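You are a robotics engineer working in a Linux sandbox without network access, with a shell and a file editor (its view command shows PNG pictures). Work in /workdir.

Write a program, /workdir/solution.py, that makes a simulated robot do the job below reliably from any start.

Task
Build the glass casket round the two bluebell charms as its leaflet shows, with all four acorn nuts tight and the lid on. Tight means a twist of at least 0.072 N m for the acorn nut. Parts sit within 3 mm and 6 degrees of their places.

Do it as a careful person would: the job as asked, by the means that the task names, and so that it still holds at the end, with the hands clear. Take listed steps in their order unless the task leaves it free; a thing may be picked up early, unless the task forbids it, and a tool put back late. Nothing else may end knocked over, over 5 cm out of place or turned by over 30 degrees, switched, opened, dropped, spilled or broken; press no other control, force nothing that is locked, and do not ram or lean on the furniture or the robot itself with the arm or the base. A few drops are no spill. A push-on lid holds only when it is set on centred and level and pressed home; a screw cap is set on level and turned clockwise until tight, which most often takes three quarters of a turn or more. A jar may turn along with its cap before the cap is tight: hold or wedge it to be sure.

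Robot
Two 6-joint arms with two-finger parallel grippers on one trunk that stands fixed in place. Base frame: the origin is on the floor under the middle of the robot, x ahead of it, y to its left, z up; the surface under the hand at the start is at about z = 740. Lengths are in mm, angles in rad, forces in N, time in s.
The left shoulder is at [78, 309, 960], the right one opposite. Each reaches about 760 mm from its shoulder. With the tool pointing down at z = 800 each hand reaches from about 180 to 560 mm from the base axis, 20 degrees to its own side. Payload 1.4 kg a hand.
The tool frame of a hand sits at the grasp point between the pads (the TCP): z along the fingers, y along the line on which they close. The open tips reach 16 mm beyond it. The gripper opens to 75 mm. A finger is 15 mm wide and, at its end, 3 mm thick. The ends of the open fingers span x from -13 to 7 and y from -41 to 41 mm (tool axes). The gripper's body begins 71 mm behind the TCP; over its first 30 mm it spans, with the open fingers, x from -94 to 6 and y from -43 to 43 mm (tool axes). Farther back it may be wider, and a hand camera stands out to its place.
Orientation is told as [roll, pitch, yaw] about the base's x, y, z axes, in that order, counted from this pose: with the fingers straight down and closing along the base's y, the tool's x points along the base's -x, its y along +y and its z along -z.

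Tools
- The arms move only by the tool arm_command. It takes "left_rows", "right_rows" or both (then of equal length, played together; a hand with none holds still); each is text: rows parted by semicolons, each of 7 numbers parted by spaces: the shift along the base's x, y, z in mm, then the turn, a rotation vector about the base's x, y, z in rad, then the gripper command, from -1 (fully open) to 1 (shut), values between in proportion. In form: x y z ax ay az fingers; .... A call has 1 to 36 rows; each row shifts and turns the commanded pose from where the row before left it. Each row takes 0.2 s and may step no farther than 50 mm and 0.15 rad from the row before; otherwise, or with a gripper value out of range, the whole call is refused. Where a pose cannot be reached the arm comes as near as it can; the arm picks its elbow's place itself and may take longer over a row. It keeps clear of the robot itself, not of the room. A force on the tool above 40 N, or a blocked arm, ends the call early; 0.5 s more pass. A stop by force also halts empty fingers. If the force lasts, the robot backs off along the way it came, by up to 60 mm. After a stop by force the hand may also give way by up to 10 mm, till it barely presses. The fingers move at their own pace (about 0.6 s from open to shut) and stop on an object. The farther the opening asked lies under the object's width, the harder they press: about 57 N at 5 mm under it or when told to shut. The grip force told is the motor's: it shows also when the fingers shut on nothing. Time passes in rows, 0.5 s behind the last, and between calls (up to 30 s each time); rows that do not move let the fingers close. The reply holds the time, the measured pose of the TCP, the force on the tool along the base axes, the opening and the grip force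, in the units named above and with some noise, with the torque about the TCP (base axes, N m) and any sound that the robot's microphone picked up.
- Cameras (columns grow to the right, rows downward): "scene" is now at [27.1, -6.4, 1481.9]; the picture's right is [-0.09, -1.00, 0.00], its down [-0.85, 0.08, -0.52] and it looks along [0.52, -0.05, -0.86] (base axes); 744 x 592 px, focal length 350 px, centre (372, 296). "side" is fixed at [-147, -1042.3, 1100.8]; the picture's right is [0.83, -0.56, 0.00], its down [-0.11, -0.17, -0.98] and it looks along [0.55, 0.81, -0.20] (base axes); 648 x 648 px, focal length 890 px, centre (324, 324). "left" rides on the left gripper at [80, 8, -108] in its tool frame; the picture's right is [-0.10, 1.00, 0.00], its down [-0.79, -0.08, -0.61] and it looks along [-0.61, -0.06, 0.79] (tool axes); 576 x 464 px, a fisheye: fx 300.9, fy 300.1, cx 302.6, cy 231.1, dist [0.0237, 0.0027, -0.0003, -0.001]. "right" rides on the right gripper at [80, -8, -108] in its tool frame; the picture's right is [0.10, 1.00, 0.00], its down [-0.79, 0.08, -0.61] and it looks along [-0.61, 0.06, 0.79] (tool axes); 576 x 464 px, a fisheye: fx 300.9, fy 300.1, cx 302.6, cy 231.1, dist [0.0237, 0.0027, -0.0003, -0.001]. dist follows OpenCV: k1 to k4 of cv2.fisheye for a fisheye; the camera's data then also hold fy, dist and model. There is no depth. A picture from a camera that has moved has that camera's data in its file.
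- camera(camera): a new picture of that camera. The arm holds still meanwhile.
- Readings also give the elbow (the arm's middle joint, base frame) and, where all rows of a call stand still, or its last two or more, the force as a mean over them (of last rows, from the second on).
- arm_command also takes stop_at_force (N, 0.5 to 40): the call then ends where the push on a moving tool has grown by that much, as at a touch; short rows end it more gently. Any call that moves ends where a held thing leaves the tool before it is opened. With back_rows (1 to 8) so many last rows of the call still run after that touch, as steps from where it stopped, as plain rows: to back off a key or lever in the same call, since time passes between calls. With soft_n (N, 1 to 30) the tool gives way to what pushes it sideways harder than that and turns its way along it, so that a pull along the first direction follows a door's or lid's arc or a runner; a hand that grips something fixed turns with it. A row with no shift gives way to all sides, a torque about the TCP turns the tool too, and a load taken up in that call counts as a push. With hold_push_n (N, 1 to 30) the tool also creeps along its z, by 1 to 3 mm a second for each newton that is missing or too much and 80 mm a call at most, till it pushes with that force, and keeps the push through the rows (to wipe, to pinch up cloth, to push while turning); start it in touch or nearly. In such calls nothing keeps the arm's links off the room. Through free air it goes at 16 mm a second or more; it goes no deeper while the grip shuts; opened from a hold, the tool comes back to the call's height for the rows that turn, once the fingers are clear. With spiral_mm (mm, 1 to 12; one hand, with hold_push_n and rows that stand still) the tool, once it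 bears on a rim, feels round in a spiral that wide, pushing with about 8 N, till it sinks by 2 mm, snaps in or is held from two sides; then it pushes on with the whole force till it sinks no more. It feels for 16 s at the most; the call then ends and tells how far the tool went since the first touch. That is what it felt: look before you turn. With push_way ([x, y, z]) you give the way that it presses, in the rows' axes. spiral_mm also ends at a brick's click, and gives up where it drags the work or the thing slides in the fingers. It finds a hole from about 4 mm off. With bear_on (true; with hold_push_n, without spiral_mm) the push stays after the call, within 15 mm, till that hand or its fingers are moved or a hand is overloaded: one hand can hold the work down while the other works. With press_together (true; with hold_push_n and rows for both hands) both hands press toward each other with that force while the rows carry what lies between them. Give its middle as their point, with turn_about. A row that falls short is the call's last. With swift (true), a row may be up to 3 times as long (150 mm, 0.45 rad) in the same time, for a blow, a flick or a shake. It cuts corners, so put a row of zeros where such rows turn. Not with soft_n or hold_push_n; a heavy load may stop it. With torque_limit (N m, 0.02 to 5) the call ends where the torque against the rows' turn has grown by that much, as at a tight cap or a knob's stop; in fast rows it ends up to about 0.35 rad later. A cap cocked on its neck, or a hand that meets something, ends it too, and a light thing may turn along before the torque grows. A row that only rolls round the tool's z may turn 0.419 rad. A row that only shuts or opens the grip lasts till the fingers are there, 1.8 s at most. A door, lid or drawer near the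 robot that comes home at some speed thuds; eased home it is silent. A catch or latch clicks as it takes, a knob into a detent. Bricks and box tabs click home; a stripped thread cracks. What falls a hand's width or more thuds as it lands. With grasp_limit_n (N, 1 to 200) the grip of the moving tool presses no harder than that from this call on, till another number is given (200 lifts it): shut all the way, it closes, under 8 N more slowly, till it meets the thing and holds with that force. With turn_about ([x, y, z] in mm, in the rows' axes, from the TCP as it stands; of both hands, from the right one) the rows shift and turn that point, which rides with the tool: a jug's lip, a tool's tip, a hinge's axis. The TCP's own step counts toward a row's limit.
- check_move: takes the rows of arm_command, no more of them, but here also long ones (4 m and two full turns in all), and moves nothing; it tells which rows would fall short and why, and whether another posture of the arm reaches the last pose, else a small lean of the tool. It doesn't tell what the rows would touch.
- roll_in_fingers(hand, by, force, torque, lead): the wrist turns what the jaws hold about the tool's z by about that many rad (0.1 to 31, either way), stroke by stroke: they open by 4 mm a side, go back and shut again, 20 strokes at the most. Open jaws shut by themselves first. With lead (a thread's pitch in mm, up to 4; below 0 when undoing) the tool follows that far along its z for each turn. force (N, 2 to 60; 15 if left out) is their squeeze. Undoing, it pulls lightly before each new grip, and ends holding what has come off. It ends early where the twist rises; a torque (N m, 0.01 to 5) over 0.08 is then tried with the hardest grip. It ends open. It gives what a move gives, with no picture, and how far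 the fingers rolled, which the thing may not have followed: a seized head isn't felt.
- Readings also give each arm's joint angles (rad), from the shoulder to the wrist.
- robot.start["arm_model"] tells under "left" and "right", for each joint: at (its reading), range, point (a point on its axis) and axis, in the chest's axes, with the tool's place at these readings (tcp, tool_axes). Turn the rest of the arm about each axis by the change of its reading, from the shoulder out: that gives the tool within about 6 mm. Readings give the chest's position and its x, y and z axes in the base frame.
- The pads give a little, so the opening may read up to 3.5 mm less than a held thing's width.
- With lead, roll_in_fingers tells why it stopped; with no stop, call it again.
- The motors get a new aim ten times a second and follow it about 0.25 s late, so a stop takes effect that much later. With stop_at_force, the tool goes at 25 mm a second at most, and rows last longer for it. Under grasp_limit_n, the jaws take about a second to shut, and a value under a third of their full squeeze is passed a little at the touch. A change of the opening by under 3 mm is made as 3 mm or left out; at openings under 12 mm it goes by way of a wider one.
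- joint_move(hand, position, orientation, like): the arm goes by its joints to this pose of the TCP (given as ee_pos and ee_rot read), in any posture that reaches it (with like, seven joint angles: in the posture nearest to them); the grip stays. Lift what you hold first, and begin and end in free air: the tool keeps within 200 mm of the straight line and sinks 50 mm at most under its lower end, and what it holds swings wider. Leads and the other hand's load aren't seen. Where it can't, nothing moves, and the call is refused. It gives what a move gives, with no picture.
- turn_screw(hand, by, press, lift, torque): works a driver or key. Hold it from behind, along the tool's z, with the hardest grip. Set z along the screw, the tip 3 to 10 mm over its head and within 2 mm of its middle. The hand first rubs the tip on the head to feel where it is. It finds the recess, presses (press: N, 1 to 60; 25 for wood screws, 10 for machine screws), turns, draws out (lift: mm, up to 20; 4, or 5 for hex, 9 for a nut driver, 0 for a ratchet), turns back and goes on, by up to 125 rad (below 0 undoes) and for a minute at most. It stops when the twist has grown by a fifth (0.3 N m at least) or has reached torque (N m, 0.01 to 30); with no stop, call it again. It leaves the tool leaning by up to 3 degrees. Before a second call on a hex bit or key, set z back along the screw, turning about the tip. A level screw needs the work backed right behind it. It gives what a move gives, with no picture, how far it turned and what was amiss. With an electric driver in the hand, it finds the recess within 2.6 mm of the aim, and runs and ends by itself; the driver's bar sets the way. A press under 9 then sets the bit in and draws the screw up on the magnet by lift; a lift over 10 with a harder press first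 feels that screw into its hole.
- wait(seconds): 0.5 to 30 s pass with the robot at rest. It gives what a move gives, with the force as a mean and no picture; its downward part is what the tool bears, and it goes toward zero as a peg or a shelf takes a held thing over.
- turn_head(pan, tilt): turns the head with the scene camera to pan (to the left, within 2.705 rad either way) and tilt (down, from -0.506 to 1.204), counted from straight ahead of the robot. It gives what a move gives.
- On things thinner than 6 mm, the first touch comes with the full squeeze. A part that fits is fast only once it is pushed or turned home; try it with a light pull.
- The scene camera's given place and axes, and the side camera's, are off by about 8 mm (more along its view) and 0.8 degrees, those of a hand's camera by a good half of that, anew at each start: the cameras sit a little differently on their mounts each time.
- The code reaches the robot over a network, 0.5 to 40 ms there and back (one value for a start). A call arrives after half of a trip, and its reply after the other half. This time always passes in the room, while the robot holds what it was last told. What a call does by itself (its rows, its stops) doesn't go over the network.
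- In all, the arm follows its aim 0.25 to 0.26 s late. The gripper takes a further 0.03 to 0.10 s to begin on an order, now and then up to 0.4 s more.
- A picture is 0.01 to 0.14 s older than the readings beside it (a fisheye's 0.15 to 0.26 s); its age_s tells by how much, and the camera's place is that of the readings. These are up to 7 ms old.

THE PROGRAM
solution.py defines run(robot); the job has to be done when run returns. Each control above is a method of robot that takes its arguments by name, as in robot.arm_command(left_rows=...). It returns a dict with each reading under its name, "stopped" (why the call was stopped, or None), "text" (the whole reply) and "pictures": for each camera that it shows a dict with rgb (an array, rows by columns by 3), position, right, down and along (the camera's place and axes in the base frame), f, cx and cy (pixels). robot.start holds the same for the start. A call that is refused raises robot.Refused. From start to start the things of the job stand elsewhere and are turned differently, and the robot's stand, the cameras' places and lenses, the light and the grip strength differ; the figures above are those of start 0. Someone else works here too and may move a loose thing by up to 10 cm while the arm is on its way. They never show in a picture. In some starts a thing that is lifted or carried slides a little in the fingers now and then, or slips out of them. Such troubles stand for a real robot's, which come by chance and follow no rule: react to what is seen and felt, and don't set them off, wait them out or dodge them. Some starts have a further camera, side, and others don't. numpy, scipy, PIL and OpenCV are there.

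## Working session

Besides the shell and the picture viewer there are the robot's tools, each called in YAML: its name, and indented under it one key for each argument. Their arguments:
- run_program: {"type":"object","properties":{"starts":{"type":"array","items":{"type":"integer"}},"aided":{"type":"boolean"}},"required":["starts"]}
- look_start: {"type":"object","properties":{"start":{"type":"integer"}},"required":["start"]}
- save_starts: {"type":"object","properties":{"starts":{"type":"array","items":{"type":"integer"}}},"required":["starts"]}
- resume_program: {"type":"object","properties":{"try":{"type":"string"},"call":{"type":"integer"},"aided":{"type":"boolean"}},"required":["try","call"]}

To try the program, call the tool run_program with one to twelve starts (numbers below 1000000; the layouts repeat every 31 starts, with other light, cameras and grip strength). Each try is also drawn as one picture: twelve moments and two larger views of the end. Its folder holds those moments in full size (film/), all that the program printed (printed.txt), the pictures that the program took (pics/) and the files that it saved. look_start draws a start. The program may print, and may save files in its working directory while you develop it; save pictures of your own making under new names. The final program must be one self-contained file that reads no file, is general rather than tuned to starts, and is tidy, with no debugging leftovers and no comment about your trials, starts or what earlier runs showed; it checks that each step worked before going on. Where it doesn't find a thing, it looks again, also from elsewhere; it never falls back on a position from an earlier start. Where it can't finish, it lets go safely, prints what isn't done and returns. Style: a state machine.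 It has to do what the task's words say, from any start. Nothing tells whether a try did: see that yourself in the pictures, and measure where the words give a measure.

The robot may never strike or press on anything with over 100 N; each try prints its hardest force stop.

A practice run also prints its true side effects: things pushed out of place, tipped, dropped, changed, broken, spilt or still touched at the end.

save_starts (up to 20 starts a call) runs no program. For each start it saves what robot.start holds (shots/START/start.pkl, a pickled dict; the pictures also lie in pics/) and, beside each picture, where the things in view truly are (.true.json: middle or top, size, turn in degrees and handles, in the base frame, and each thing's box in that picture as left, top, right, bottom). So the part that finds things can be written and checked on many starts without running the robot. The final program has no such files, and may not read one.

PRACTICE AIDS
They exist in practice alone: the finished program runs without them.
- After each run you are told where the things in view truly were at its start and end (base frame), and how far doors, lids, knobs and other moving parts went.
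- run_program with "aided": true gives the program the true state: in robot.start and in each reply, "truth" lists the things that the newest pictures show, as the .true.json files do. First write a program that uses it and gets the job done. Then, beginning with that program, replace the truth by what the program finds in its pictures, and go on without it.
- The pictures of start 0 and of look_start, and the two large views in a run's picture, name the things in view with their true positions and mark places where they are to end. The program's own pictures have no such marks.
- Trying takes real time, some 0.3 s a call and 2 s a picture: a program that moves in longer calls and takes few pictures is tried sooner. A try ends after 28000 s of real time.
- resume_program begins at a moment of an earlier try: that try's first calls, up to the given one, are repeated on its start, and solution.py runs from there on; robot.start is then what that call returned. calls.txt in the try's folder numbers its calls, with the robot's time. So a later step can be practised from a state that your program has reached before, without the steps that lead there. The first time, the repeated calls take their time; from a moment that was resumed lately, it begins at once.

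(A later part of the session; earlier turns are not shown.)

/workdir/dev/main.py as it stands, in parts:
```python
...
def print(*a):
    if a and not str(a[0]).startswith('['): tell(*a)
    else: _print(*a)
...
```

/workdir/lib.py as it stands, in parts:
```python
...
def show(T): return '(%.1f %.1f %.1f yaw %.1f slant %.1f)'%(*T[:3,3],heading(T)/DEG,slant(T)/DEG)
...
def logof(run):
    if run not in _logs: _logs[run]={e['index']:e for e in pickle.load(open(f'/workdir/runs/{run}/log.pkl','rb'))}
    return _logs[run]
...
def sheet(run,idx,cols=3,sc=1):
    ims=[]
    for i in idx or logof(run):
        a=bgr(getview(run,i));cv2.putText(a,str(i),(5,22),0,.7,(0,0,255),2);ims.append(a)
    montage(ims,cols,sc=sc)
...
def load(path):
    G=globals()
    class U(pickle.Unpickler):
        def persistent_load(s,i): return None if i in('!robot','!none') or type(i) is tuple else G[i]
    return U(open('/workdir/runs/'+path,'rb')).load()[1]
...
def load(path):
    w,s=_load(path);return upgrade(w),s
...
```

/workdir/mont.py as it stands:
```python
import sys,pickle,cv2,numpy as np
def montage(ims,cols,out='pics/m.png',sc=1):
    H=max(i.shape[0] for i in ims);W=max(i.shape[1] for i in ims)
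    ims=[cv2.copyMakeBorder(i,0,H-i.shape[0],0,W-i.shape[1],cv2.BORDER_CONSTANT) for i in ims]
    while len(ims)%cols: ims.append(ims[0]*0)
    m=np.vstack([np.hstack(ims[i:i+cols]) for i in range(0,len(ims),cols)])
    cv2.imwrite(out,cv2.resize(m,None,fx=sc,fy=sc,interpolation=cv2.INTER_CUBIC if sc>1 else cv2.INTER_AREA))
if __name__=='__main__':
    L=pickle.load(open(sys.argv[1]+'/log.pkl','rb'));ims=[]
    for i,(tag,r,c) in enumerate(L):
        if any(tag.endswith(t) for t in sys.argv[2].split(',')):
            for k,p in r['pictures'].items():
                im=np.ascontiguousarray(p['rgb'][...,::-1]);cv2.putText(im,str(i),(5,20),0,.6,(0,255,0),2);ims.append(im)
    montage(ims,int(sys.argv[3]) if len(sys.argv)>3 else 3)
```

```bash
cd /workdir && cat src/h_worker.py
```

```text
# ---------------------------------------------------------------- fetching and seating parts

RADIUS = {"charm": 36, "nut": 22}


class Worker(Surveyor):
    """Handles single parts, looking before each grasp and each fit."""

    site = attempt = None

    def confirm(self, view, thing):
        """Corrects a part's pose by a look from just above it. Tells how far off it was."""
        before, carrier = thing.pose, self.carrier(thing)
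        if carrier is not None:
            if not sight(self, view, carrier) and not sight(self, view, carrier, within=110):
                raise Lost(carrier)
            spread = (2, 0.3, 0.05, 0.01, 0.002, 0.005) if thing.kind in PANES else (1, 1, 0.3, 0.01, 0.01, 0.02)
            fit = refine([view.brass(400) if thing.kind == "charm" else view], thing.shape, thing.pose, spread, 4, axes=thing.pose[:3, :3])
            say('   confirm', thing.kind, fit.score, dif(thing.pose, fit.pose))
            thing.pose, found = fit.pose, fit.score > 0.18
        elif thing.kind == "nut":
            found = self.confirm_nut(view, thing)
        elif thing.kind == "charm":
            view = view.lit(thing.place)
            starts = slide(view, thing.shape, [thing.pose], span_of(view, thing.middle, 6))
            fit = best(refine([view], thing.shape, T, (3, 3, 1, 0.002, 0.002, 0.03), 4, thing.pose) for T in starts)
            say('   confirm charm', fit.score, fit.pose is not None and dif(thing.pose, fit.pose))
            found = fit.score > 0.18
            thing.pose = fit.pose if found else thing.pose
        elif rests(thing.kind, thing.pose):
            found = sight(self, view, thing, 25)
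        else:
            fit = search(view, thing.shape, thing.pose, 25)
            found = fit.score > 0.25
            thing.put(fit.pose if found else thing.pose)
        if not found:
            raise Lost(thing)
        return norm(thing.place - before[:3, 3])

    def confirm_nut(self, view, nut):
        match, move = outline_match(view.brass(), nut.pose, span_of(view, nut.middle, 6))
        line = view.ray(view.pixel(nut.middle) + move) @ view.pose[:3, :3].T
        miss = np.cross(line, np.cross(view.pose[:3, 3] - nut.middle, line))
        say('   confirm nut', match, miss)
        if match < 0.35:
            return False
        nut.views = nut.views + [view]
        fit = fit_nut(self.scene, nut.views, nut.middle, 7, stands(nut))
        say('   refit nut', fit.score, dif(nut.pose, fit.pose))
        if fit.pose[:3, 2] @ nut.pose[:3, 2] < 0.9:
            nut.pose = fit.pose
            raise Trouble("a nut lies otherwise than it seemed to")
        nut.pose = shift(*miss[:2]) @ nut.pose
        return True

    def take_hold(self, thing, plan):
        arm, grip = plan.arm, plan.grip
        say('take', thing.kind, arm.name, 'tilt', round(grip.tilt / DEG), 'cost', plan.cost, show(thing.pose), '->', show(plan.target))
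        arm.grip, self.attempt = 1 - grip.opening / 37.5, (thing, plan)
        for _ in range(3):
            arm.travel(above(arm, thing.pose @ grip.pose, {"nut": 28, "charm": 28, "rack": 60}.get(thing.kind, 42)))
            if self.confirm(arm.look(), thing) < 8:
                break
        if arm.spare(thing.pose @ grip.pose) < 3:
            raise Trouble("the %s is out of reach" % thing.kind)
        grasp(arm, thing, grip)
        arm.plan, arm.origin, arm.sliding, arm.returns = plan, thing.pose, False, 0
        return arm

    def fetch(self, thing, plan):
        """Picks a part up the way that the plan says, and lifts it clear."""
        arm, carrier = self.take_hold(thing, plan), self.carrier(thing)
        if carrier is not None:
            seat, carrier.anchor = carrier.parts.pop(thing), None
            if carrier.kind == "rack":
                thing.groove = seat
        if thing.kind == "charm" or stands(thing):
            self.measure_hold(arm)
        arm.rise(30)
        return arm

    def measure_hold(self, arm):
        """Looks where a charm or nut has come to sit between the pads, while its height is still known."""
        arm.send([], hold=1)
        thing, view = arm.held, arm.look()
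        T = arm.pose @ arm.hold
        fit = refine([view.brass(400) if thing.kind == "charm" else view], thing.shape, T, (2, 0.3, 0.1, 0.005, 0.005, 0.04), 6,
                     axes=rz(heading(arm.pose @ pose(DOWN))))
        say('   gripped', thing.kind, fit.score, fit.count, dif(arm.hold, inv(arm.pose) @ fit.pose))
        if fit.score > 0.2:
            arm.hold = inv(arm.pose) @ fit.pose

    def check_hold(self, arm, view, loose=1.0):
        """Corrects the pose of the held part, which may have slid down or swung between the pads."""
        thing, T = arm.held, arm.pose @ arm.hold
        if thing.kind in (*PANES, "nut"):
            return
        spread, axes = np.array((3, 1, 3, 0.03, 0.05, 0.02)) * loose, arm.pose[:3, :3]
        if thing.kind == "charm":
            view, spread, axes = view.brass(400), (0.3, 0.2, 0.5, 0.005, 0.02, 0.01), rz(heading(arm.pose @ pose(DOWN)))
        elif facing(view, T) < 0.35:
            spread = spread / 5
        fit, pads = refine([view], thing.shape, T, spread, 6, axes=axes), arm.pose @ shift(1, 0, 13)
        starts = [shift(z=-drop) @ pads @ pose(ry(swing)) @ inv(pads) @ T
                  for drop in np.arange(0, 9, 1.5) for swing in np.arange(-24, 25, 3) * DEG]
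        starts = [start for start in starts if facing(view, start) > 0.05]
        rivals = [refine([view], thing.shape, start, spread, 6, axes=axes) for start in slide(view, thing.shape, starts, 1)[:8]]
        rival = best(rival for rival in rivals if facing(view, rival.pose) > 0.04)
        say('   hold', thing.kind, fit.score, fit.count, dif(arm.hold, inv(arm.pose) @ fit.pose), rival.score, rival.count, rival.pose is not None and dif(fit.pose, rival.pose))
        if rival.score > fit.score + 0.07 and rival.score * rival.count > 1.1 * fit.score * fit.count:
            fit = rival
        if fit.score > 0.2 and (fit is rival or thing.kind != "charm"):
            arm.hold = inv(arm.pose) @ fit.pose

    def set_down(self, arm, target):
        """Sets the held part on the table or its board."""
        thing = arm.held
        arm.travel(above(arm, target @ inv(arm.hold), 25))
        if thing.kind not in SMALL:
            self.check_hold(arm, arm.look(), 1 + (thing.kind == "rim"))
            if arm.spare(target @ inv(arm.hold)) < 5 or arm.room(target @ inv(arm.hold), table=False) < -3:
                arm.hold = inv(arm.plan.grip.pose)
            arm.settle(above(arm, target @ inv(arm.hold), 10), (1.5, 1.5, 4), 1.5 * DEG, 3)
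        press_down(arm, target @ inv(arm.hold), 0)
        say('   down', dif(target, arm.pose @ arm.hold))
        release(arm, arm.plan.grip.opening)
        if thing.kind != "nut" or stands(thing):
            thing.put(flat(*thing.place[:2], target[2, 3] if thing.kind == "rim" else TABLE, heading(thing.pose)))
        thing.studied = False

    def look_again(self, arm, thing):
        """Finds a large part that the hand has just let go of."""
        arm.send([], hold=1)
        view = arm.look()
        if not sight(self, view, thing, 25) and not sight(self, view, thing, within=60, turn=0.5):
            raise Lost(thing)

    def shift_to(self, thing, chosen):
        if chosen is None:
            raise Trouble("no way to move the " + thing.kind)
        self.set_down(self.fetch(thing, chosen), chosen.target)

    def peek(self, arm, hover):
        """Finds the casket from beside a pose in which the held part would hide it."""
        aside = [arm.within_reach(shift(*side * unit(hover[:2, 1]), rise) @ hover) for rise in (15, 45) for side in (90, -90)]
        for T in sorted(aside, key=lambda T: 1000 * (arm.spare(T) < 8 or arm.room(T) < 12) + 10 * T[2, 3] + arm.distance(T[:3, 3]))[:2]:
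            arm.travel(T)
            view = arm.look()
            self.check_hold(arm, view)
            if sight(self, view, self.base, 12, 0.25) or sight(self, view, self.base, within=110, turn=0.8):
                return
        raise Lost(self.base)

    def line_up(self, arm, seat, height, within, holder=None):
        """Brings the held part to that height over its seat in the casket, by looks. Gives the hand's pose at the seat."""
        holder, hides, clear = holder or self.base, arm.held.kind in COVERS, STUD_TOP + 3 - seat[2, 3]
        hover = max(height + 16, clear + 3)

        def goal(z):
            return shift(z=z) @ holder.pose @ seat @ inv(arm.hold)

        if hides:
            self.peek(arm, goal(hover))
        arm.travel(above(arm, goal(0), hover))
        for k in range(6):
            view = arm.look()
            self.check_hold(arm, view)
            if k == 0 and arm.held.kind in PANES:
                say('   offset', pane_offset(view, arm.held))
                arm.hold = arm.hold @ shift(pane_offset(view, arm.held))
            if not sight(self, view, holder, 5 if k or hides else 12, 0.25) and not hides:
                raise Lost(holder)
            miss = between(arm.pose @ arm.hold, goal(height) @ arm.hold)
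            say('   miss', miss[:3], miss[3:] / DEG)
            if k and norm(miss[:2]) < within * (0.9 + 0.1 * k) and abs(miss[5]) < within / 60 and abs(miss[2]) < 2.5:
                break
            if arm.spare(goal(0)) < 2:
                raise Trouble("the %s cannot be seated as it is held" % arm.held.kind)
            if k == 0:
                if height < clear - 3:
                    arm.settle(goal(clear + 1), (within, within, 2.5), 0.8 * DEG, 5)
                arm.glide(goal(height + 1), pace=6, hold=1)
                arm.relax()
            arm.settle(goal(height), (0.6 * within, 0.6 * within, 1.5), within / 90, 8)
            if arm.push > 10 and arm.pose[2, 3] > goal(height + 2)[2, 3]:
                # It bears on something, so it hangs lower in the fingers than it seemed to.
                height = arm.pose[2, 3] - goal(0)[2, 3] + 3
                say('   bears', height)
                arm.rise(5, 4)
            arm.send([], hold=1)
        holder.anchor = None
        return goal(0)

    def insert(self, arm, seat, entry, within, press=3.0, holder=None):
        """Slides the held part to its seat. `entry` is how far above it the part begins to go in."""
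        for attempt in range(3):
            goal = self.line_up(arm, seat, entry + 3 + 3 * attempt, within, holder)
            inside = shift(z=entry - (3 if entry < 20 else 6.5)) @ goal
            short = press_down(arm, inside, 1, beyond=1)
            say('   entry', short, dif(inside, arm.pose))
            for radius in (3.5, 5.0):
                if short > 0.5:
                    wiggle(arm, radius)
                    short = press_down(arm, inside, 2, beyond=1, follow=False)
                    say('   wiggle', short, dif(inside, arm.pose))
            if short <= 0.5:
                short = press_down(arm, goal, press)
                say('   end', short, dif(goal, arm.pose))
                if short < np.clip(entry / 3.5, 2, 4) and not self.beside_slot(arm, seat, goal, holder or self.base):
                    return arm.relax(9)
            arm.rise(entry + 14 + goal[2, 3] - arm.pose[2, 3], 6)
        raise Trouble("the %s does not go to its seat" % arm.held.kind)

    def beside_slot(self, arm, seat, goal, holder):
        """Whether a pane has slid down beside its slot. The hand may also be off because the holder has given way."""
        if arm.held.kind not in PANES or norm((arm.pose - goal)[:2, 3]) < 3:
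            return False
        sight(self, arm.look(), holder, 12, 0.25)
        say('   beside', dif(holder.pose @ seat, arm.pose @ arm.hold))
        return norm(between(holder.pose @ seat, arm.pose @ arm.hold)[:2]) > 3

    def inspect(self, arm, thing):
        """From above a part in the casket, and then from the side, looks how it sits. Gives its pose in the casket."""
        arm.send([], hold=1)
        views, roll = [], wrap(heading(arm.pose @ pose(DOWN)) - arm.azimuth(thing.place))
        for turn in (None, roll - 1.3 * np.sign(roll), roll / 2, -roll / 2):
            if turn is not None:
                arm.travel(arm.viewpoint(thing.middle, turn, distance=70))
            view = arm.look()
            # The rim hides too much of the base for that to be found.
            if thing.kind == "rim" or sight(self, view, self.base, 12, 0.25) or sight(self, view, self.base, within=60):
                views.append(view)
            if len(views) == 2:
                break
        if not views:
            raise Lost(self.base)
        for view in views if thing.kind != "rim" else ():
            register(view, self.base)
        if thing.kind in PANES:
            spread, starts = (1, 1, 3, 0.02, 0.02, 0.005), [shift(z=z) @ thing.pose for z in range(0, 46, 3)]
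        else:
            views = [view.lit(thing.place) for view in views]
            spread, starts = (3, 3, 2, 0.05, 0.05, 0.08), [thing.pose] + slide(views[0], thing.shape, [thing.pose], 16, True)
        fits = [refine(views, thing.shape, T, spread, 6) for T in starts]
        fit = best(fits) if best(fits).score > fits[0].score + 0.03 else fits[0]
        say('   inspect', thing.kind, fit.score, fit.count, dif(self.base.parts[thing], inv(self.base.pose) @ fit.pose))
        if fit.score < 0.18:
            del self.base.parts[thing]
            raise Lost(thing)
        return inv(self.base.pose) @ fit.pose

    def let_go(self, arm):
        """Lowers what the hand holds until it bears on something, and opens the hand."""
        drop = next((z for z in range(0, 300, 2) if arm.room(shift(z=-z) @ arm.pose) < 0), 0)
        press_down(arm, shift(z=-drop) @ arm.pose, 0)
        release(arm, arm.plan.grip.opening, 60)

    def put_back(self, arm):
        """Returns the held part to where it can lie."""
        thing = arm.held
        if thing.kind in PANES:
            rack = self.scene.one("rack")
            self.insert(arm, thing.groove, 12, 0.9, 1, rack)
            release(arm, 14)
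            rack.parts[thing] = thing.groove
        elif arm.sliding:
            release(arm, arm.plan.grip.opening, 60)
        elif thing is self.base or thing.kind == "rim" and rests("rim", arm.origin):
            self.set_down(arm, arm.origin)
        else:
            poses = [T for T, _ in self.resting_poses(thing) if reach_cost(arm, T @ inv(arm.hold)) < 5 and arm.room(T @ inv(arm.hold), table=False) > 5]
            if not poses:
                raise Trouble("no place to put the %s down" % thing.kind)
            self.set_down(arm, poses[0])

    def spots(self, thing, count=24, arms=None, yaw=0.0):
        """Poses at free places on the table that lie well for the arms, with what speaks against each."""
        casket = self.site or self.base
        free = np.minimum(self.scene.free_around(GRID, [thing]), casket.distance(np.c_[GRID, np.full(len(GRID), TABLE + 4)]) - 25)
        if thing.kind in SMALL:
            free -= RADIUS[thing.kind]
        else:
            outline = apply(flat(0, 0, 0, yaw), frame(*thing.solids[:, 1, :2].max(0), 0, 16))[:, :2]
            cells = (GRID[:, None] + outline - GRID[0]) / GRID_PITCH
            chart = free.reshape(-1, int(np.ptp(GRID[:, 1]) / GRID_PITCH) + 1)
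            free = np.minimum(free, map_coordinates(chart, cells.T, order=1).min(0) - 4)
        near = np.min([norm(GRID - shoulder(arm.side)[:2], axis=1) for arm in arms or self.arms], axis=0)
        far = np.max([norm(GRID - shoulder(arm.side)[:2], axis=1) for arm in self.arms], axis=0)
        cost = (np.maximum(near - 380, 0) + np.maximum(260 - near, 0)) / 25 + np.maximum(far - 400, 0) / 150
        cost += np.maximum(20 - free, 0) / 5 + np.maximum(70 - self.scene.inside(GRID), 0) / 12 * (thing.kind == "nut")
        cost[free < 0] = np.inf
        found = []
        for _ in range(count):
            i = cost.argmin()
            if cost[i] < np.inf:
                found.append((flat(*GRID[i], TABLE, yaw), cost[i]))
                cost[norm(GRID - GRID[i], axis=1) < 30] = np.inf
        return found

    def resting_poses(self, thing, ways=None, arms=None):
        """Other poses on the table, with their costs; with `ways`, those from which one of these leads on."""
        yaws = np.arange(12) * np.pi / 6
        if thing.kind not in SMALL:
            poses = [(T @ pose(rz(turn)), cost) for yaw in yaws[:6] + heading(self.scene.one("rim board").pose)
                     for T, cost in self.spots(thing, 16, arms, yaw) for turn in HALVES]
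        elif thing.kind == "nut" and not stands(thing):
            poses = [(lying(T[:2, 3], yaw, TABLE), cost) for T, cost in self.spots(thing, arms=arms) for yaw in yaws]
        else:
            poses = [(T @ pose(rz(yaw)), cost) for T, cost in self.spots(thing, arms=arms) for yaw in yaws]
        poses = [(T, cost + (0 if ways is None else onward_cost(ways, T)) + 10 * (norm(T[:3, 3] - thing.place) < 25)) for T, cost in poses]
        return sorted((entry for entry in poses if entry[1] < np.inf), key=lambda entry: entry[1])

    def put_aside(self, thing):
        if thing.kind in SMALL and not thing.studied:
            self.study(thing)
        self.shift_to(thing, plan(self, thing, self.resting_poses(thing)))

    def plan_for(self, thing, seats):
        """A plan that takes a part to one of its seats in the casket, if need be after laying it down elsewhere."""
        targets = [(self.base.pose @ seat, 0) for seat in seats]
        for k in range(4):
            if thing.kind in SMALL and not thing.studied and self.carrier(thing) is None:
                self.study(thing)
            choices = seating_grips(thing)
            chosen = plan(self, thing, targets, choices, end_cost=seating_cost)
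            if chosen is not None and (chosen.cost < 20 + 10 * k or self.carrier(thing) is not None):
                return chosen
            staging = plan(self, thing, self.resting_poses(thing, endings(self, thing, targets, choices)))
            if staging is not None:
                self.shift_to(thing, staging)
            elif chosen is not None:
                return chosen
            else:
                self.free(thing)
        raise Trouble("no way to bring the %s to its seat" % thing.kind)
```

```bash
cd /workdir && cat lib.py | head -120; ls runs/055_start208 | head -40
```

```text
import glob,pickle,json,sys,os,time
for f in sorted(glob.glob('/workdir/src/*.py')): exec(compile(open(f).read(),f,'exec'))
np.set_printoptions(precision=2,suppress=True,linewidth=170)
from mont import montage
def show(T): return '(%.1f %.1f %.1f yaw %.1f slant %.1f)'%(*T[:3,3],heading(T)/DEG,slant(T)/DEG)
_logs={}
def logof(run):
    if run not in _logs: _logs[run]={e['index']:e for e in pickle.load(open(f'/workdir/runs/{run}/log.pkl','rb'))}
    return _logs[run]
def getview(run,i):
    e=logof(run)[i]
    if 'rgb' not in e['lens']: return oldview(run,i)
    v=View({**e['lens'],'rgb':cv2.imdecode(e['lens']['rgb'],1)});v.pose=e['pose'];v.e=e;v.gap=e['gap'];v.tool=e['tool'];v.index=i
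    v.things={}
    for k,T in e['things']: v.things.setdefault(k,[]).append(T)
    for s in gripper_solids(e['gap']): v.hide(apply(inv(e['mount']),s))
    return v
def dif(A,B):
    e=between(A,B);return '(%.2f %.2f %.2f | %.2f %.2f %.2f)'%(*e[:3],*e[3:]/DEG)
def bgr(v): return np.ascontiguousarray(v.rgb[...,::-1])
def sheet(run,idx,cols=3,sc=1):
    ims=[]
    for i in idx or logof(run):
        a=bgr(getview(run,i));cv2.putText(a,str(i),(5,22),0,.7,(0,0,255),2);ims.append(a)
    montage(ims,cols,sc=sc)
def picfile(run,i):
    calls=[l.split() for l in open(f'/workdir/runs/{run}/calls.txt')];cams=[int(c[0]) for c in calls if 'camera' in c]
    fs=sorted([f for f in glob.glob(f'/workdir/runs/{run}/pics/*.png') if int(os.path.basename(f).split('_')[0])>0],key=lambda f:int(os.path.basename(f).split('_')[0]))
    if len(fs)==len(cams): return fs[cams.index(i)]
    p=logof(run)[i]['lens']['position']
    return min(fs,key=lambda f:norm(np.array(json.load(open(f[:-4]+'.json')).get('position',(0,0,0)))-p))
def oldview(run,i):
    e=logof(run)[i];f=picfile(run,i)
    v=View({**e['lens'],'rgb':np.ascontiguousarray(cv2.imread(f)[...,::-1])});v.pose=e['pose'];v.e=e
    if 'mount' in e:
        v.gap=e['gap']
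        for s in gripper_solids(e['gap']): v.hide(apply(inv(e['mount']),s))
    return v
def zoom(v,box,s,gain=1.3):
    x0,y0,x1,y1=box
    a=cv2.warpAffine(np.ascontiguousarray(v.rgb[...,::-1]),np.array([[1/s,0,x0],[0,1/s,y0]]),(int((x1-x0)*s),int((y1-y0)*s)),flags=cv2.INTER_CUBIC|cv2.WARP_INVERSE_MAP)
    return (255*(a/255.)**(1/gain)).astype(np.uint8)
def dots(a,uv,box,s,col,r=1):
    for u in np.reshape(uv,(-1,2)): cv2.circle(a,tuple(np.round((u-box[:2])*s*8).astype(int)),int(8*r),col,-1,cv2.LINE_AA,3)
def draw(v,shape,T,s=None,box=None,gain=1.3,W=750):
    P,uv,t,n=edge_pixels(v,shape,T);off,st=nearest_edges(v,uv,t,n,2,1)
    box=np.array((*(uv.min(0)-10),*(uv.max(0)+10)) if box is None else box,float)
    s=s or W/max(box[2]-box[0],(box[3]-box[1])*1.3)
    a=zoom(v,box,s,gain);ok=(abs(off)<.7)&(st>0);dots(a,uv[ok],box,s,(0,255,0));dots(a,uv[~ok],box,s,(0,0,255));return a
def moves(run,lo=0,hi=1e9):
    for m in pickle.load(open(f'/workdir/runs/{run}/moves.pkl','rb')):
        if lo<=m['call']<=hi:
            s=1 if m['arm']=='left' else -1
            a=forward(s,m['qa']);r=forward(s,m['q'])
            print(m['call'],m['arm'][0],'K' if m['known'] else '?',m['n'],m['hold'],np.round(m['pose'][:3,3],1),'lag',np.round(r[:3,3]-a[:3,3],1),'F',m['force'],m['gap'],m['opt'] or '')
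def load(path):
    G=globals()
    class U(pickle.Unpickler):
        def persistent_load(s,i): return None if i in('!robot','!none') or type(i) is tuple else G[i]
    return U(open('/workdir/runs/'+path,'rb')).load()[1]
def plot(sc,extra=(),s=1.0,pts=()):
    a=np.full((int(800*s),int(1300*s),3),255,np.uint8)
    px=lambda P:np.round(np.c_[(550-P[:,1])*s,(900-P[:,0])*s]).astype(np.int32)
    if sc.outline is not None: cv2.polylines(a,[px(np.array(sc.outline))],True,(255,120,0),1)
    for side in(1,-1):
        for r in(460,525,680): cv2.circle(a,tuple(px(shoulder(side)[None])[0].tolist()),int(r*s),(220,220,220),1)
    for t in list(sc.things)+list(extra):
        for lo,hi in t.solids: cv2.polylines(a,[cv2.convexHull(px(apply(t.pose,box_corners(lo,hi))))],True,(0,0,255) if t in extra else (0,0,0) if t.kind in SOLIDS else (0,150,0),1)
    for p in pts: cv2.circle(a,tuple(px(np.array(p)[None])[0].tolist()),3,(255,0,255),-1)
    return a
def world(v):
    sc=Scene();sc.things=[Thing(k,T) for k,T in v.e['things']];b=sc.one('base')
    for t in sc.things:
        s=inv(b.pose)@t.pose
        if t is not b and t.kind in('cushion','charm','long pane','short pane','rim','nut') and (abs(s[:2,3])<(62,42)).all() and 5<s[2,3]<63 and not(v.e['hold'] is not None and norm((v.tool@v.e['hold'])[:3,3]-t.place)<4 and v.gap<60): b.parts[t]=s
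    return sc
def heldthing(v,sc): return min(sc.things,key=lambda t:norm((v.tool@v.e['hold'])[:3,3]-t.place))
def isheld(v,sc):
    if v.e['hold'] is None or v.gap>62: return None
    h=heldthing(v,sc);return h if norm((v.tool@v.e['hold'])[:3,3]-h.place)<.01 else None
def upgrade(w):
    old=w.__dict__.pop('seated',[])
    for t in w.scene.things:
        t.__dict__.setdefault('seated',t in old);t.__dict__.setdefault('failures',[]);t.__dict__.setdefault('drags',0);t.__dict__.setdefault('doubtful',False)
    w.__dict__.setdefault('comebacks',0);w.__dict__.setdefault('bad_sites',[]);w.__dict__.setdefault('usual_cost',4)
    if not w.scene.all('guard'): w.scene.add('guard',np.eye(4))
    w.__dict__.setdefault('forgotten',[]);w.__dict__.setdefault('vain_searches',0)
    return w
_load=load
def load(path):
    w,s=_load(path);return upgrade(w),s
def upgrade_arms(w):
    if len(w.left.errors)==25: return
    for a in w.arms:
        a.errors=np.r_[a.errors,np.zeros(6)];a.middle=np.array([400.,300*a.side,950]);_,points,axes=chain(a.side,inverse(a.side,hand_pose(a.middle,0))[0]);a.trim=np.cross(axes,points-a.middle).T
    if w.sightings:
        old=np.array(w.anchors)[:,:3].copy()
        for _ in range(3): w._solve()
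        T=rigid_match(old,np.array(w.anchors)[:,:3])
        for t in w.scene.things+[w.site]*bool(w.site):
            if t.kind not in('slab','guard'): t.pose=T@t.pose
        w.head_error=T@w.head_error;w.scene.outline=apply(T,np.c_[w.scene.outline,0*w.scene.outline[:,0]])[:,:2].astype(np.float32)
calls.txt
ck_0044_find_parts.pkl
ck_0075_place_base.pkl
ck_0099_place_base.pkl
ck_0118_place_base.pkl
ck_0145_fit_cushion.pkl
ck_0145_place_base.pkl
ck_0148_recover.pkl
ck_0158_check_parts.pkl
ck_0158_fit_cushion.pkl
ck_0214_fit_charms.pkl
ck_0246_fit_charms.pkl
ck_0314_fit_charms.pkl
ck_0314_fit_panes.pkl
ck_0363_fit_panes.pkl
ck_0457_recover.pkl
ck_0554_recover.pkl
ck_0630_recover.pkl
ck_0653_check_parts.pkl
ck_0653_fit_charms.pkl
ck_0653_fit_cushion.pkl
ck_0653_fit_panes.pkl
ck_0698_fit_panes.pkl
ck_0745_fit_panes.pkl
ck_0842_fit_panes.pkl
ck_0842_gather_nuts.pkl
ck_0842_return_rack.pkl
ck_0853_recover.pkl
ck_0859_check_parts.pkl
ck_0859_fit_charms.pkl
ck_0859_fit_cushion.pkl
ck_0859_fit_panes.pkl
ck_0859_gather_nuts.pkl
ck_0859_return_rack.pkl
ck_0876_fit_rim.pkl
ck_0876_gather_nuts.pkl
ck_0922_fit_nuts.pkl
ck_0990_fit_nuts.pkl
ck_1069_recover.pkl
ck_1112_recover.pkl
```

```bash
cd /workdir && cat > t1.py <<'E'
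from lib import *
run='055_start208'
L=logof(run)
for i,e in L.items():
    if 835<i<935 or 1060<i<1075:
        tr=e.get('truth') or []
        s=[]
        for t in tr:
            n=t.get('name','')
            p=t.get('middle') or t.get('top')
            if p and ('nut' in n or 'lid' in n) and p[1]<-250: s.append((n[:14],np.round(p).tolist()))
        print(i,s)
w,s=load(run+'/ck_0842_gather_nuts.pkl')
for t in w.scene.things: print(t.kind,show(t.pose))
E
python3 t1.py | cut -c1-260
```

```text
839 []
842 []
846 []
859 []
861 []
870 []
878 []
887 []
889 []
900 []
905 []
920 []
922 []
924 []
1069 []
1074 []
slab (0.0 0.0 0.0 yaw 0.0 slant 0.0)
guard (0.0 0.0 0.0 yaw 0.0 slant 0.0)
cushion (363.9 -44.3 752.2 yaw 107.7 slant 1.4)
rim board (481.1 -203.5 740.0 yaw -134.7 slant 0.0)
lid (522.3 -358.2 740.0 yaw -44.8 slant 0.0)
base (364.9 -43.7 739.7 yaw -71.9 slant 0.0)
rack (656.4 179.3 740.4 yaw -163.0 slant 0.0)
short pane (347.2 10.5 751.3 yaw -161.9 slant 0.0)
long pane (400.0 -32.2 751.3 yaw 108.1 slant 0.0)
short pane (382.5 -97.9 751.3 yaw -161.9 slant 0.0)
long pane (329.7 -55.2 751.3 yaw 108.1 slant 0.0)
nut board (332.2 -251.0 740.0 yaw 129.3 slant 0.0)
leaflet (679.2 -103.7 740.0 yaw -44.1 slant 0.0)
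rim (481.1 -203.5 757.0 yaw -134.7 slant 0.0)
wall (821.5 -241.5 740.0 yaw -44.1 slant 0.0)
leaflet (198.4 -585.3 740.0 yaw -50.5 slant 0.0)
bead board (230.1 -365.5 740.0 yaw -45.1 slant 0.0)
charm (371.8 -68.8 760.8 yaw 18.0 slant 0.7)
charm (355.4 -19.4 760.9 yaw 16.9 slant 0.8)
nut (537.3 -99.4 746.4 yaw -17.7 slant 90.0)
nut (512.7 -455.0 746.4 yaw 37.6 slant 90.0)
nut (283.9 -63.0 746.4 yaw -81.5 slant 90.0)
nut (511.7 -387.5 746.4 yaw 27.7 slant 90.0)
```

```bash
cd /workdir && cat src/i_reach.py
```

```text
# ---------------------------------------------------------------- things beyond reach

def hook_pose(place, direction, bar, aside, pitch, margin):
    """Pose of the rim round a place, with one bar on the table `margin` beyond it and the rest pitched up."""
    inner, half = (31, 51) if bar % 2 else (51, 31)
    edge = flat(*place[:2], TABLE + 0.5, direction) @ shift(margin + 13, aside * (half - margin))
    return edge @ pose(ry(pitch)) @ shift(-inner - 13) @ pose(rz(-bar * np.pi / 2))


class Gatherer(Worker):
    """Brings into reach what lies too far: small things with the rim as a rake, panes by sliding their rack."""

    rack_home = None

    def free(self, thing):
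        """Makes a thing that cannot be picked up as it lies easier to get at."""
        loose = [other for other in self.scene.all("cushion", "lid", *SMALL) if other is not thing and self.carrier(other) is None]
        for other in sorted(loose, key=lambda other: norm(other.place - thing.place))[:3]:
            if pick_cost(self, other) < np.inf and pick_cost(self, thing, [other]) < pick_cost(self, thing) - 5:
                return self.put_aside(other)
        thing.studied = False
        shoving = self.plan_shove(thing) if thing.kind == "nut" else None
        if shoving is not None:
            self.haul(thing, shoving)
            self.study(thing)
        elif thing.kind in SMALL and self.carrier(self.scene.one("rim")) is None:
            self.rake(thing)
        else:
            raise Trouble("the %s cannot be reached" % thing.kind)

    def plan_shove(self, nut):
        """A plan that slides a nut away from what it lies against, or None."""
        now, targets = self.scene.free_around(nut.middle[None], [nut])[0], []
        for length, angle in itertools.product((12, 22, 35), np.arange(12) * np.pi / 6):
            step = length * rz(angle)[:, 0]
            room = self.scene.free_around(nut.middle + np.outer((0.3, 0.6, 1), step), [nut])
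            if 0 < now < 14 and room.min() > now and room[-1] > now + 4:
                targets.append((shift(*step) @ nut.pose, length / 10 + max(24 - room[-1], 0)))
        return plan(self, nut, targets, edge_grips(nut)) if targets else None

    def free_run(self, arm, thing, direction):
        """The places through which a small thing can be drawn in that direction."""
        radius = 18 if thing.kind == "charm" else 10
        ignore = self.scene.all(*SMALL) + self.scene.all("nut board") * bool(thing.corners()[:, 2].max() > TABLE + 17)
        run = thing.middle + np.outer(np.arange(0, 161, 8), rz(direction)[:, 0])
        room = self.scene.free_around(run, ignore)
        stop = (room < min(radius + 4, room[0] - 1)) | (np.array([arm.distance(p) for p in run]) < 570)
        return run[:np.r_[stop, True].argmax()]

    def rake_path(self, arm, grip, thing, start, run):
        """The rim's poses while it draws a thing along the run, as far as rim and hand stay clear."""
        skin, small, path, lift = Thing("rim", None).skin(), self.scene.all("rim", *SMALL), [], 0
        highest = 10 if thing.corners()[:, 2].max() > TABLE + 17 else 1.5
        for place in run:
            T = shift(*(place - run[0])) @ start
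            while self.scene.clearance(apply(shift(z=lift) @ T, skin), small, table=False) < 1 and lift <= highest:
                lift += 1
            T = shift(z=lift) @ T
            hand = placed(arm.side, T @ grip.pose, hand_points(13))
            if lift > highest or self.scene.clearance(hand, small, table=False) < 1.5 or arm.spare(T @ grip.pose) < 8:
                break
            path.append(T)
        return path

    def plan_rake(self, thing):
        """The best way to drop the rim over a thing and draw it nearer: a plan, and the rim's path."""
        rim, arm, radius = self.scene.one("rim"), self.nearest_arm(thing.middle), 17 if thing.kind == "charm" else 9
        outward, skin, starts = arm.azimuth(thing.middle), rim.skin(), []
        for grip in rake_grips(rim):
            T = rim.pose @ grip.pose
            cost = grip.cost + failure_cost(arm, grip, rim) + reach_cost(arm, T)
            cost += room_cost(arm, T, grip.opening, rim, self.scene.all("rim board"))
            bars = [bar for bar in range(4) if rz(bar * np.pi / 2)[:, 0] @ grip.pose[:3, 3] < 0 and cost < np.inf]
            for bar, turn, aside, pitch, margin in itertools.product(
                    bars, np.arange(-48, 49, 8) * DEG, (-1, 0, 1), np.arange(0, 19, 3) * DEG, (3.5, 6, 10)):
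                start = hook_pose(thing.middle, outward + turn, bar, aside, pitch, radius + margin)
                total = cost + reach_cost(arm, start @ grip.pose) * 1.5 + 25 / margin + 10 * pitch
                if total < np.inf and all(apply(start @ grip.pose, points)[:, 2].min() > TABLE + gap
                                          for points, gap in ((BULK_POINTS, 7), (TIP_CORNERS, -1.1))):
                    starts.append((total, grip, start, outward + turn, margin))
        runs = {k: self.free_run(arm, thing, outward + np.pi + k * 8 * DEG) for k in range(-7, 8)}
        chosen, route, least = None, None, np.inf
        for cost, grip, start, direction, margin in sorted(starts, key=lambda entry: entry[0]):
            if cost >= least:
                break
            landing = apply(start, skin)
            room = min(self.scene.clearance(landing, [rim, thing], table=False),
                       self.scene.clearance(landing, self.scene.all("rim", "nut board", "rim board", *SMALL), table=False) - 4)
            if room < 1:
                continue
            cost += max(4 - room, 0) + 4 * (thing.distance(landing).min() < 1)
            for k, run in runs.items():
                askew = abs(outward + k * 8 * DEG - direction)
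                if askew > 25 * DEG or len(run) < 4 or cost + 8 * askew + max(arm.distance(run[-1]) - 610, 0) / 3 >= least:
                    continue
                path = self.rake_path(arm, grip, thing, start, run)
                end = run[max(len(path) - 2, 0)]
                total = cost + 8 * askew + max(arm.distance(end) - 610, 0) / 3
                if len(path) > 3 and total < least:
                    chosen, route, least = Plan(arm, grip, start, total), (path, end), total
        return chosen, route

    def rake(self, thing):
        rim = self.scene.one("rim")
        chosen, route = self.plan_rake(thing)
        if chosen is None:
            raise Trouble("the %s cannot be raked" % thing.kind)
        path, end = route
        arm = self.fetch(rim, chosen)
        arm.travel(above(arm, path[0] @ inv(arm.hold), 30))
        self.check_hold(arm, arm.look(), 2)
        goals = [T @ inv(arm.hold) for T in path]
        if arm.spare(goals[0]) < 4:
            goals = [T @ chosen.grip.pose for T in path]
        arm.settle(shift(z=15) @ goals[0], (1.5, 1.5, 3), 1.0 * DEG, 5)
        say('   rake over', dif(goals[0], arm.pose), arm.spare(goals[0]))
        press_down(arm, goals[0], 0, beyond=3)
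        say('   rake down', dif(goals[0], arm.pose))
        for goal in goals[1:]:
            if arm.glide(shift(z=-1.5) @ goal, hold=0):
                break
        say('   rake end', dif(goals[-1], arm.pose))
        arm.nudge(4 * unit(path[0][:3, 3] - path[-1][:3, 3]), hold=0)
        arm.rise(35)
        thing.put(shift(*(end - thing.middle)) @ thing.pose)
        for other in self.scene.all(*SMALL):
            other.studied &= norm(other.place - thing.place) > 150
        self.set_down(arm, arm.origin)
        self.study(thing)

    def slide_cost(self, thing, T, ignore=()):
        """What speaks against sliding the rack or the casket to a pose."""
        step, footprint = between(thing.pose, T), np.array(frame(*thing.solids[0, 1, :2], 4, 16))
        way, ignore = [moved(thing.pose, step * u) for u in np.linspace(0, 1, 7)[1:]], [thing, *thing.parts, *ignore]
        now = self.scene.clearance(apply(thing.pose, footprint), ignore, table=False)
        room = self.scene.clearance(np.vstack([apply(A, footprint) for A in way]), ignore, table=False)
        if room < min(4, now - 1) or self.scene.inside([T[:3, 3]])[0] < 0.85 * thing.solids[0, 1, :2].min():
            return np.inf
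        return max(15 - room, 0) / 3 + max(-self.scene.inside(apply(T, footprint)).min(), 0) / 8

    def plan_rack(self):
        """A plan that slides the rack to where the panes that are left can be picked up."""
        rack, targets, least = self.scene.one("rack"), [], np.inf
        pane = max(rack.parts, key=lambda pane: self.nearest_arm(pane.place).distance(pane.place))
        steps = itertools.product(range(-180, 21, 10), range(-150, 151, 15), [0], [0], [0], np.arange(-48, 49, 12) * DEG)
        for cost, step in sorted(((norm(step[:2]) / 12 + 8 * abs(step[5]), step) for step in steps)):
            T = moved(rack.pose, np.array(step))
            there = T @ rack.parts[pane]
            arm = self.nearest_arm(there[:3, 3])
            if cost < least + 3 and arm.distance(there[:3, 3]) < 625:
                cost += min(grip.cost + 2 * reach_cost(arm, there @ grip.pose) for grip in grips(pane))
                cost += self.slide_cost(rack, T) if cost < least + 3 else np.inf
                if cost < np.inf:
                    targets.append((T, cost))
                    least = min(least, cost)
        chosen = plan(self, rack, targets, rail_grips())
        if chosen is None:
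            inward = self.nearest_arm(rack.place).azimuth(rack.place) + np.pi
            targets = [shift(*45 * rz(inward + a)[:, 0]) @ rack.pose for a in (0, 0.3, -0.3, 0.6, -0.6)]
            chosen = plan(self, rack, [(T, self.slide_cost(rack, T) + k) for k, T in enumerate(targets)],
                          [grip for lean in (8, -8) for grip in rail_grips(lean * DEG)])
        return chosen

    def plan_rack_home(self):
        rack = self.scene.one("rack")
        step = between(self.rack_home, rack.pose)
        targets = [moved(self.rack_home, step * (*[min(left / norm(step[:3]), 1)] * 3, 0, 0, 0)) for left in (0, 12, 24, 34)]
        return plan(self, rack, [(T, 2 * k + min(self.slide_cost(rack, T), 50)) for k, T in enumerate(targets)], rail_grips())

    def haul(self, thing, chosen):
        """Takes hold of a thing, slides it over the table and lets go."""
        arm = self.take_hold(thing, chosen)
        if thing.kind == "rack" and self.rack_home is None:
            self.rack_home = thing.pose
        arm.relax(3)
        start, arm.sliding = arm.pose, True
        step = between(start, chosen.target @ inv(arm.hold))
        count = int(max(norm(step[:3]) / 15, abs(step[5]) / 0.1)) + 1
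        for u in np.r_[np.arange(1, count + 1) / count, 1]:
            if arm.glide(moved(start, step * u), pace=5, hold=0) or norm(arm.aim[:3, 3] - arm.reading[:3, 3]) > 18:
                break
        say('   slid', dif(moved(start, step), arm.pose), arm.force)
        release(arm, chosen.grip.opening, 65)

    def drag(self, thing, chosen):
        """Slides the rack or the casket, and finds it again."""
        if chosen is None:
            raise Trouble("no way to slide the " + thing.kind)
        self.haul(thing, chosen)
        thing.put(flat(*thing.place[:2], TABLE, heading(thing.pose)))
        self.look_again(chosen.arm, thing)
```

```bash
cd /workdir && cat > t1.py <<'E'
from lib import *
run='055_start208'
L=logof(run)
print([i for i in L if 840<i<880 or 1060<i<1112])
e=L[846]; print(e.get('truth')[:2] if e.get('truth') else e.keys())
sheet(run,[846,859,861,870,1069,1074],3,1)
E
python3 t1.py | cut -c1-600
```

```text
[842, 846, 859, 861, 870, 878, 1069, 1074, 1076, 1078, 1080, 1083, 1086, 1091, 1093, 1096, 1098, 1101, 1103, 1105, 1109]
[{'name': 'casket base', 'centre': [365.0, -43.0, 773.0], 'size': [130.0, 90.0, 67.0], 'yaw': 108.0, 'tilt': 0, 'foot_top_z': [740.0, 807.0]}, {'name': 'velvet cushion', 'centre': [364.0, -44.0, 758.0], 'size': [98.0, 58.0, 12.0], 'yaw': 108.0, 'tilt': 0, 'foot_top_z': [752.0, 764.0]}]
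```

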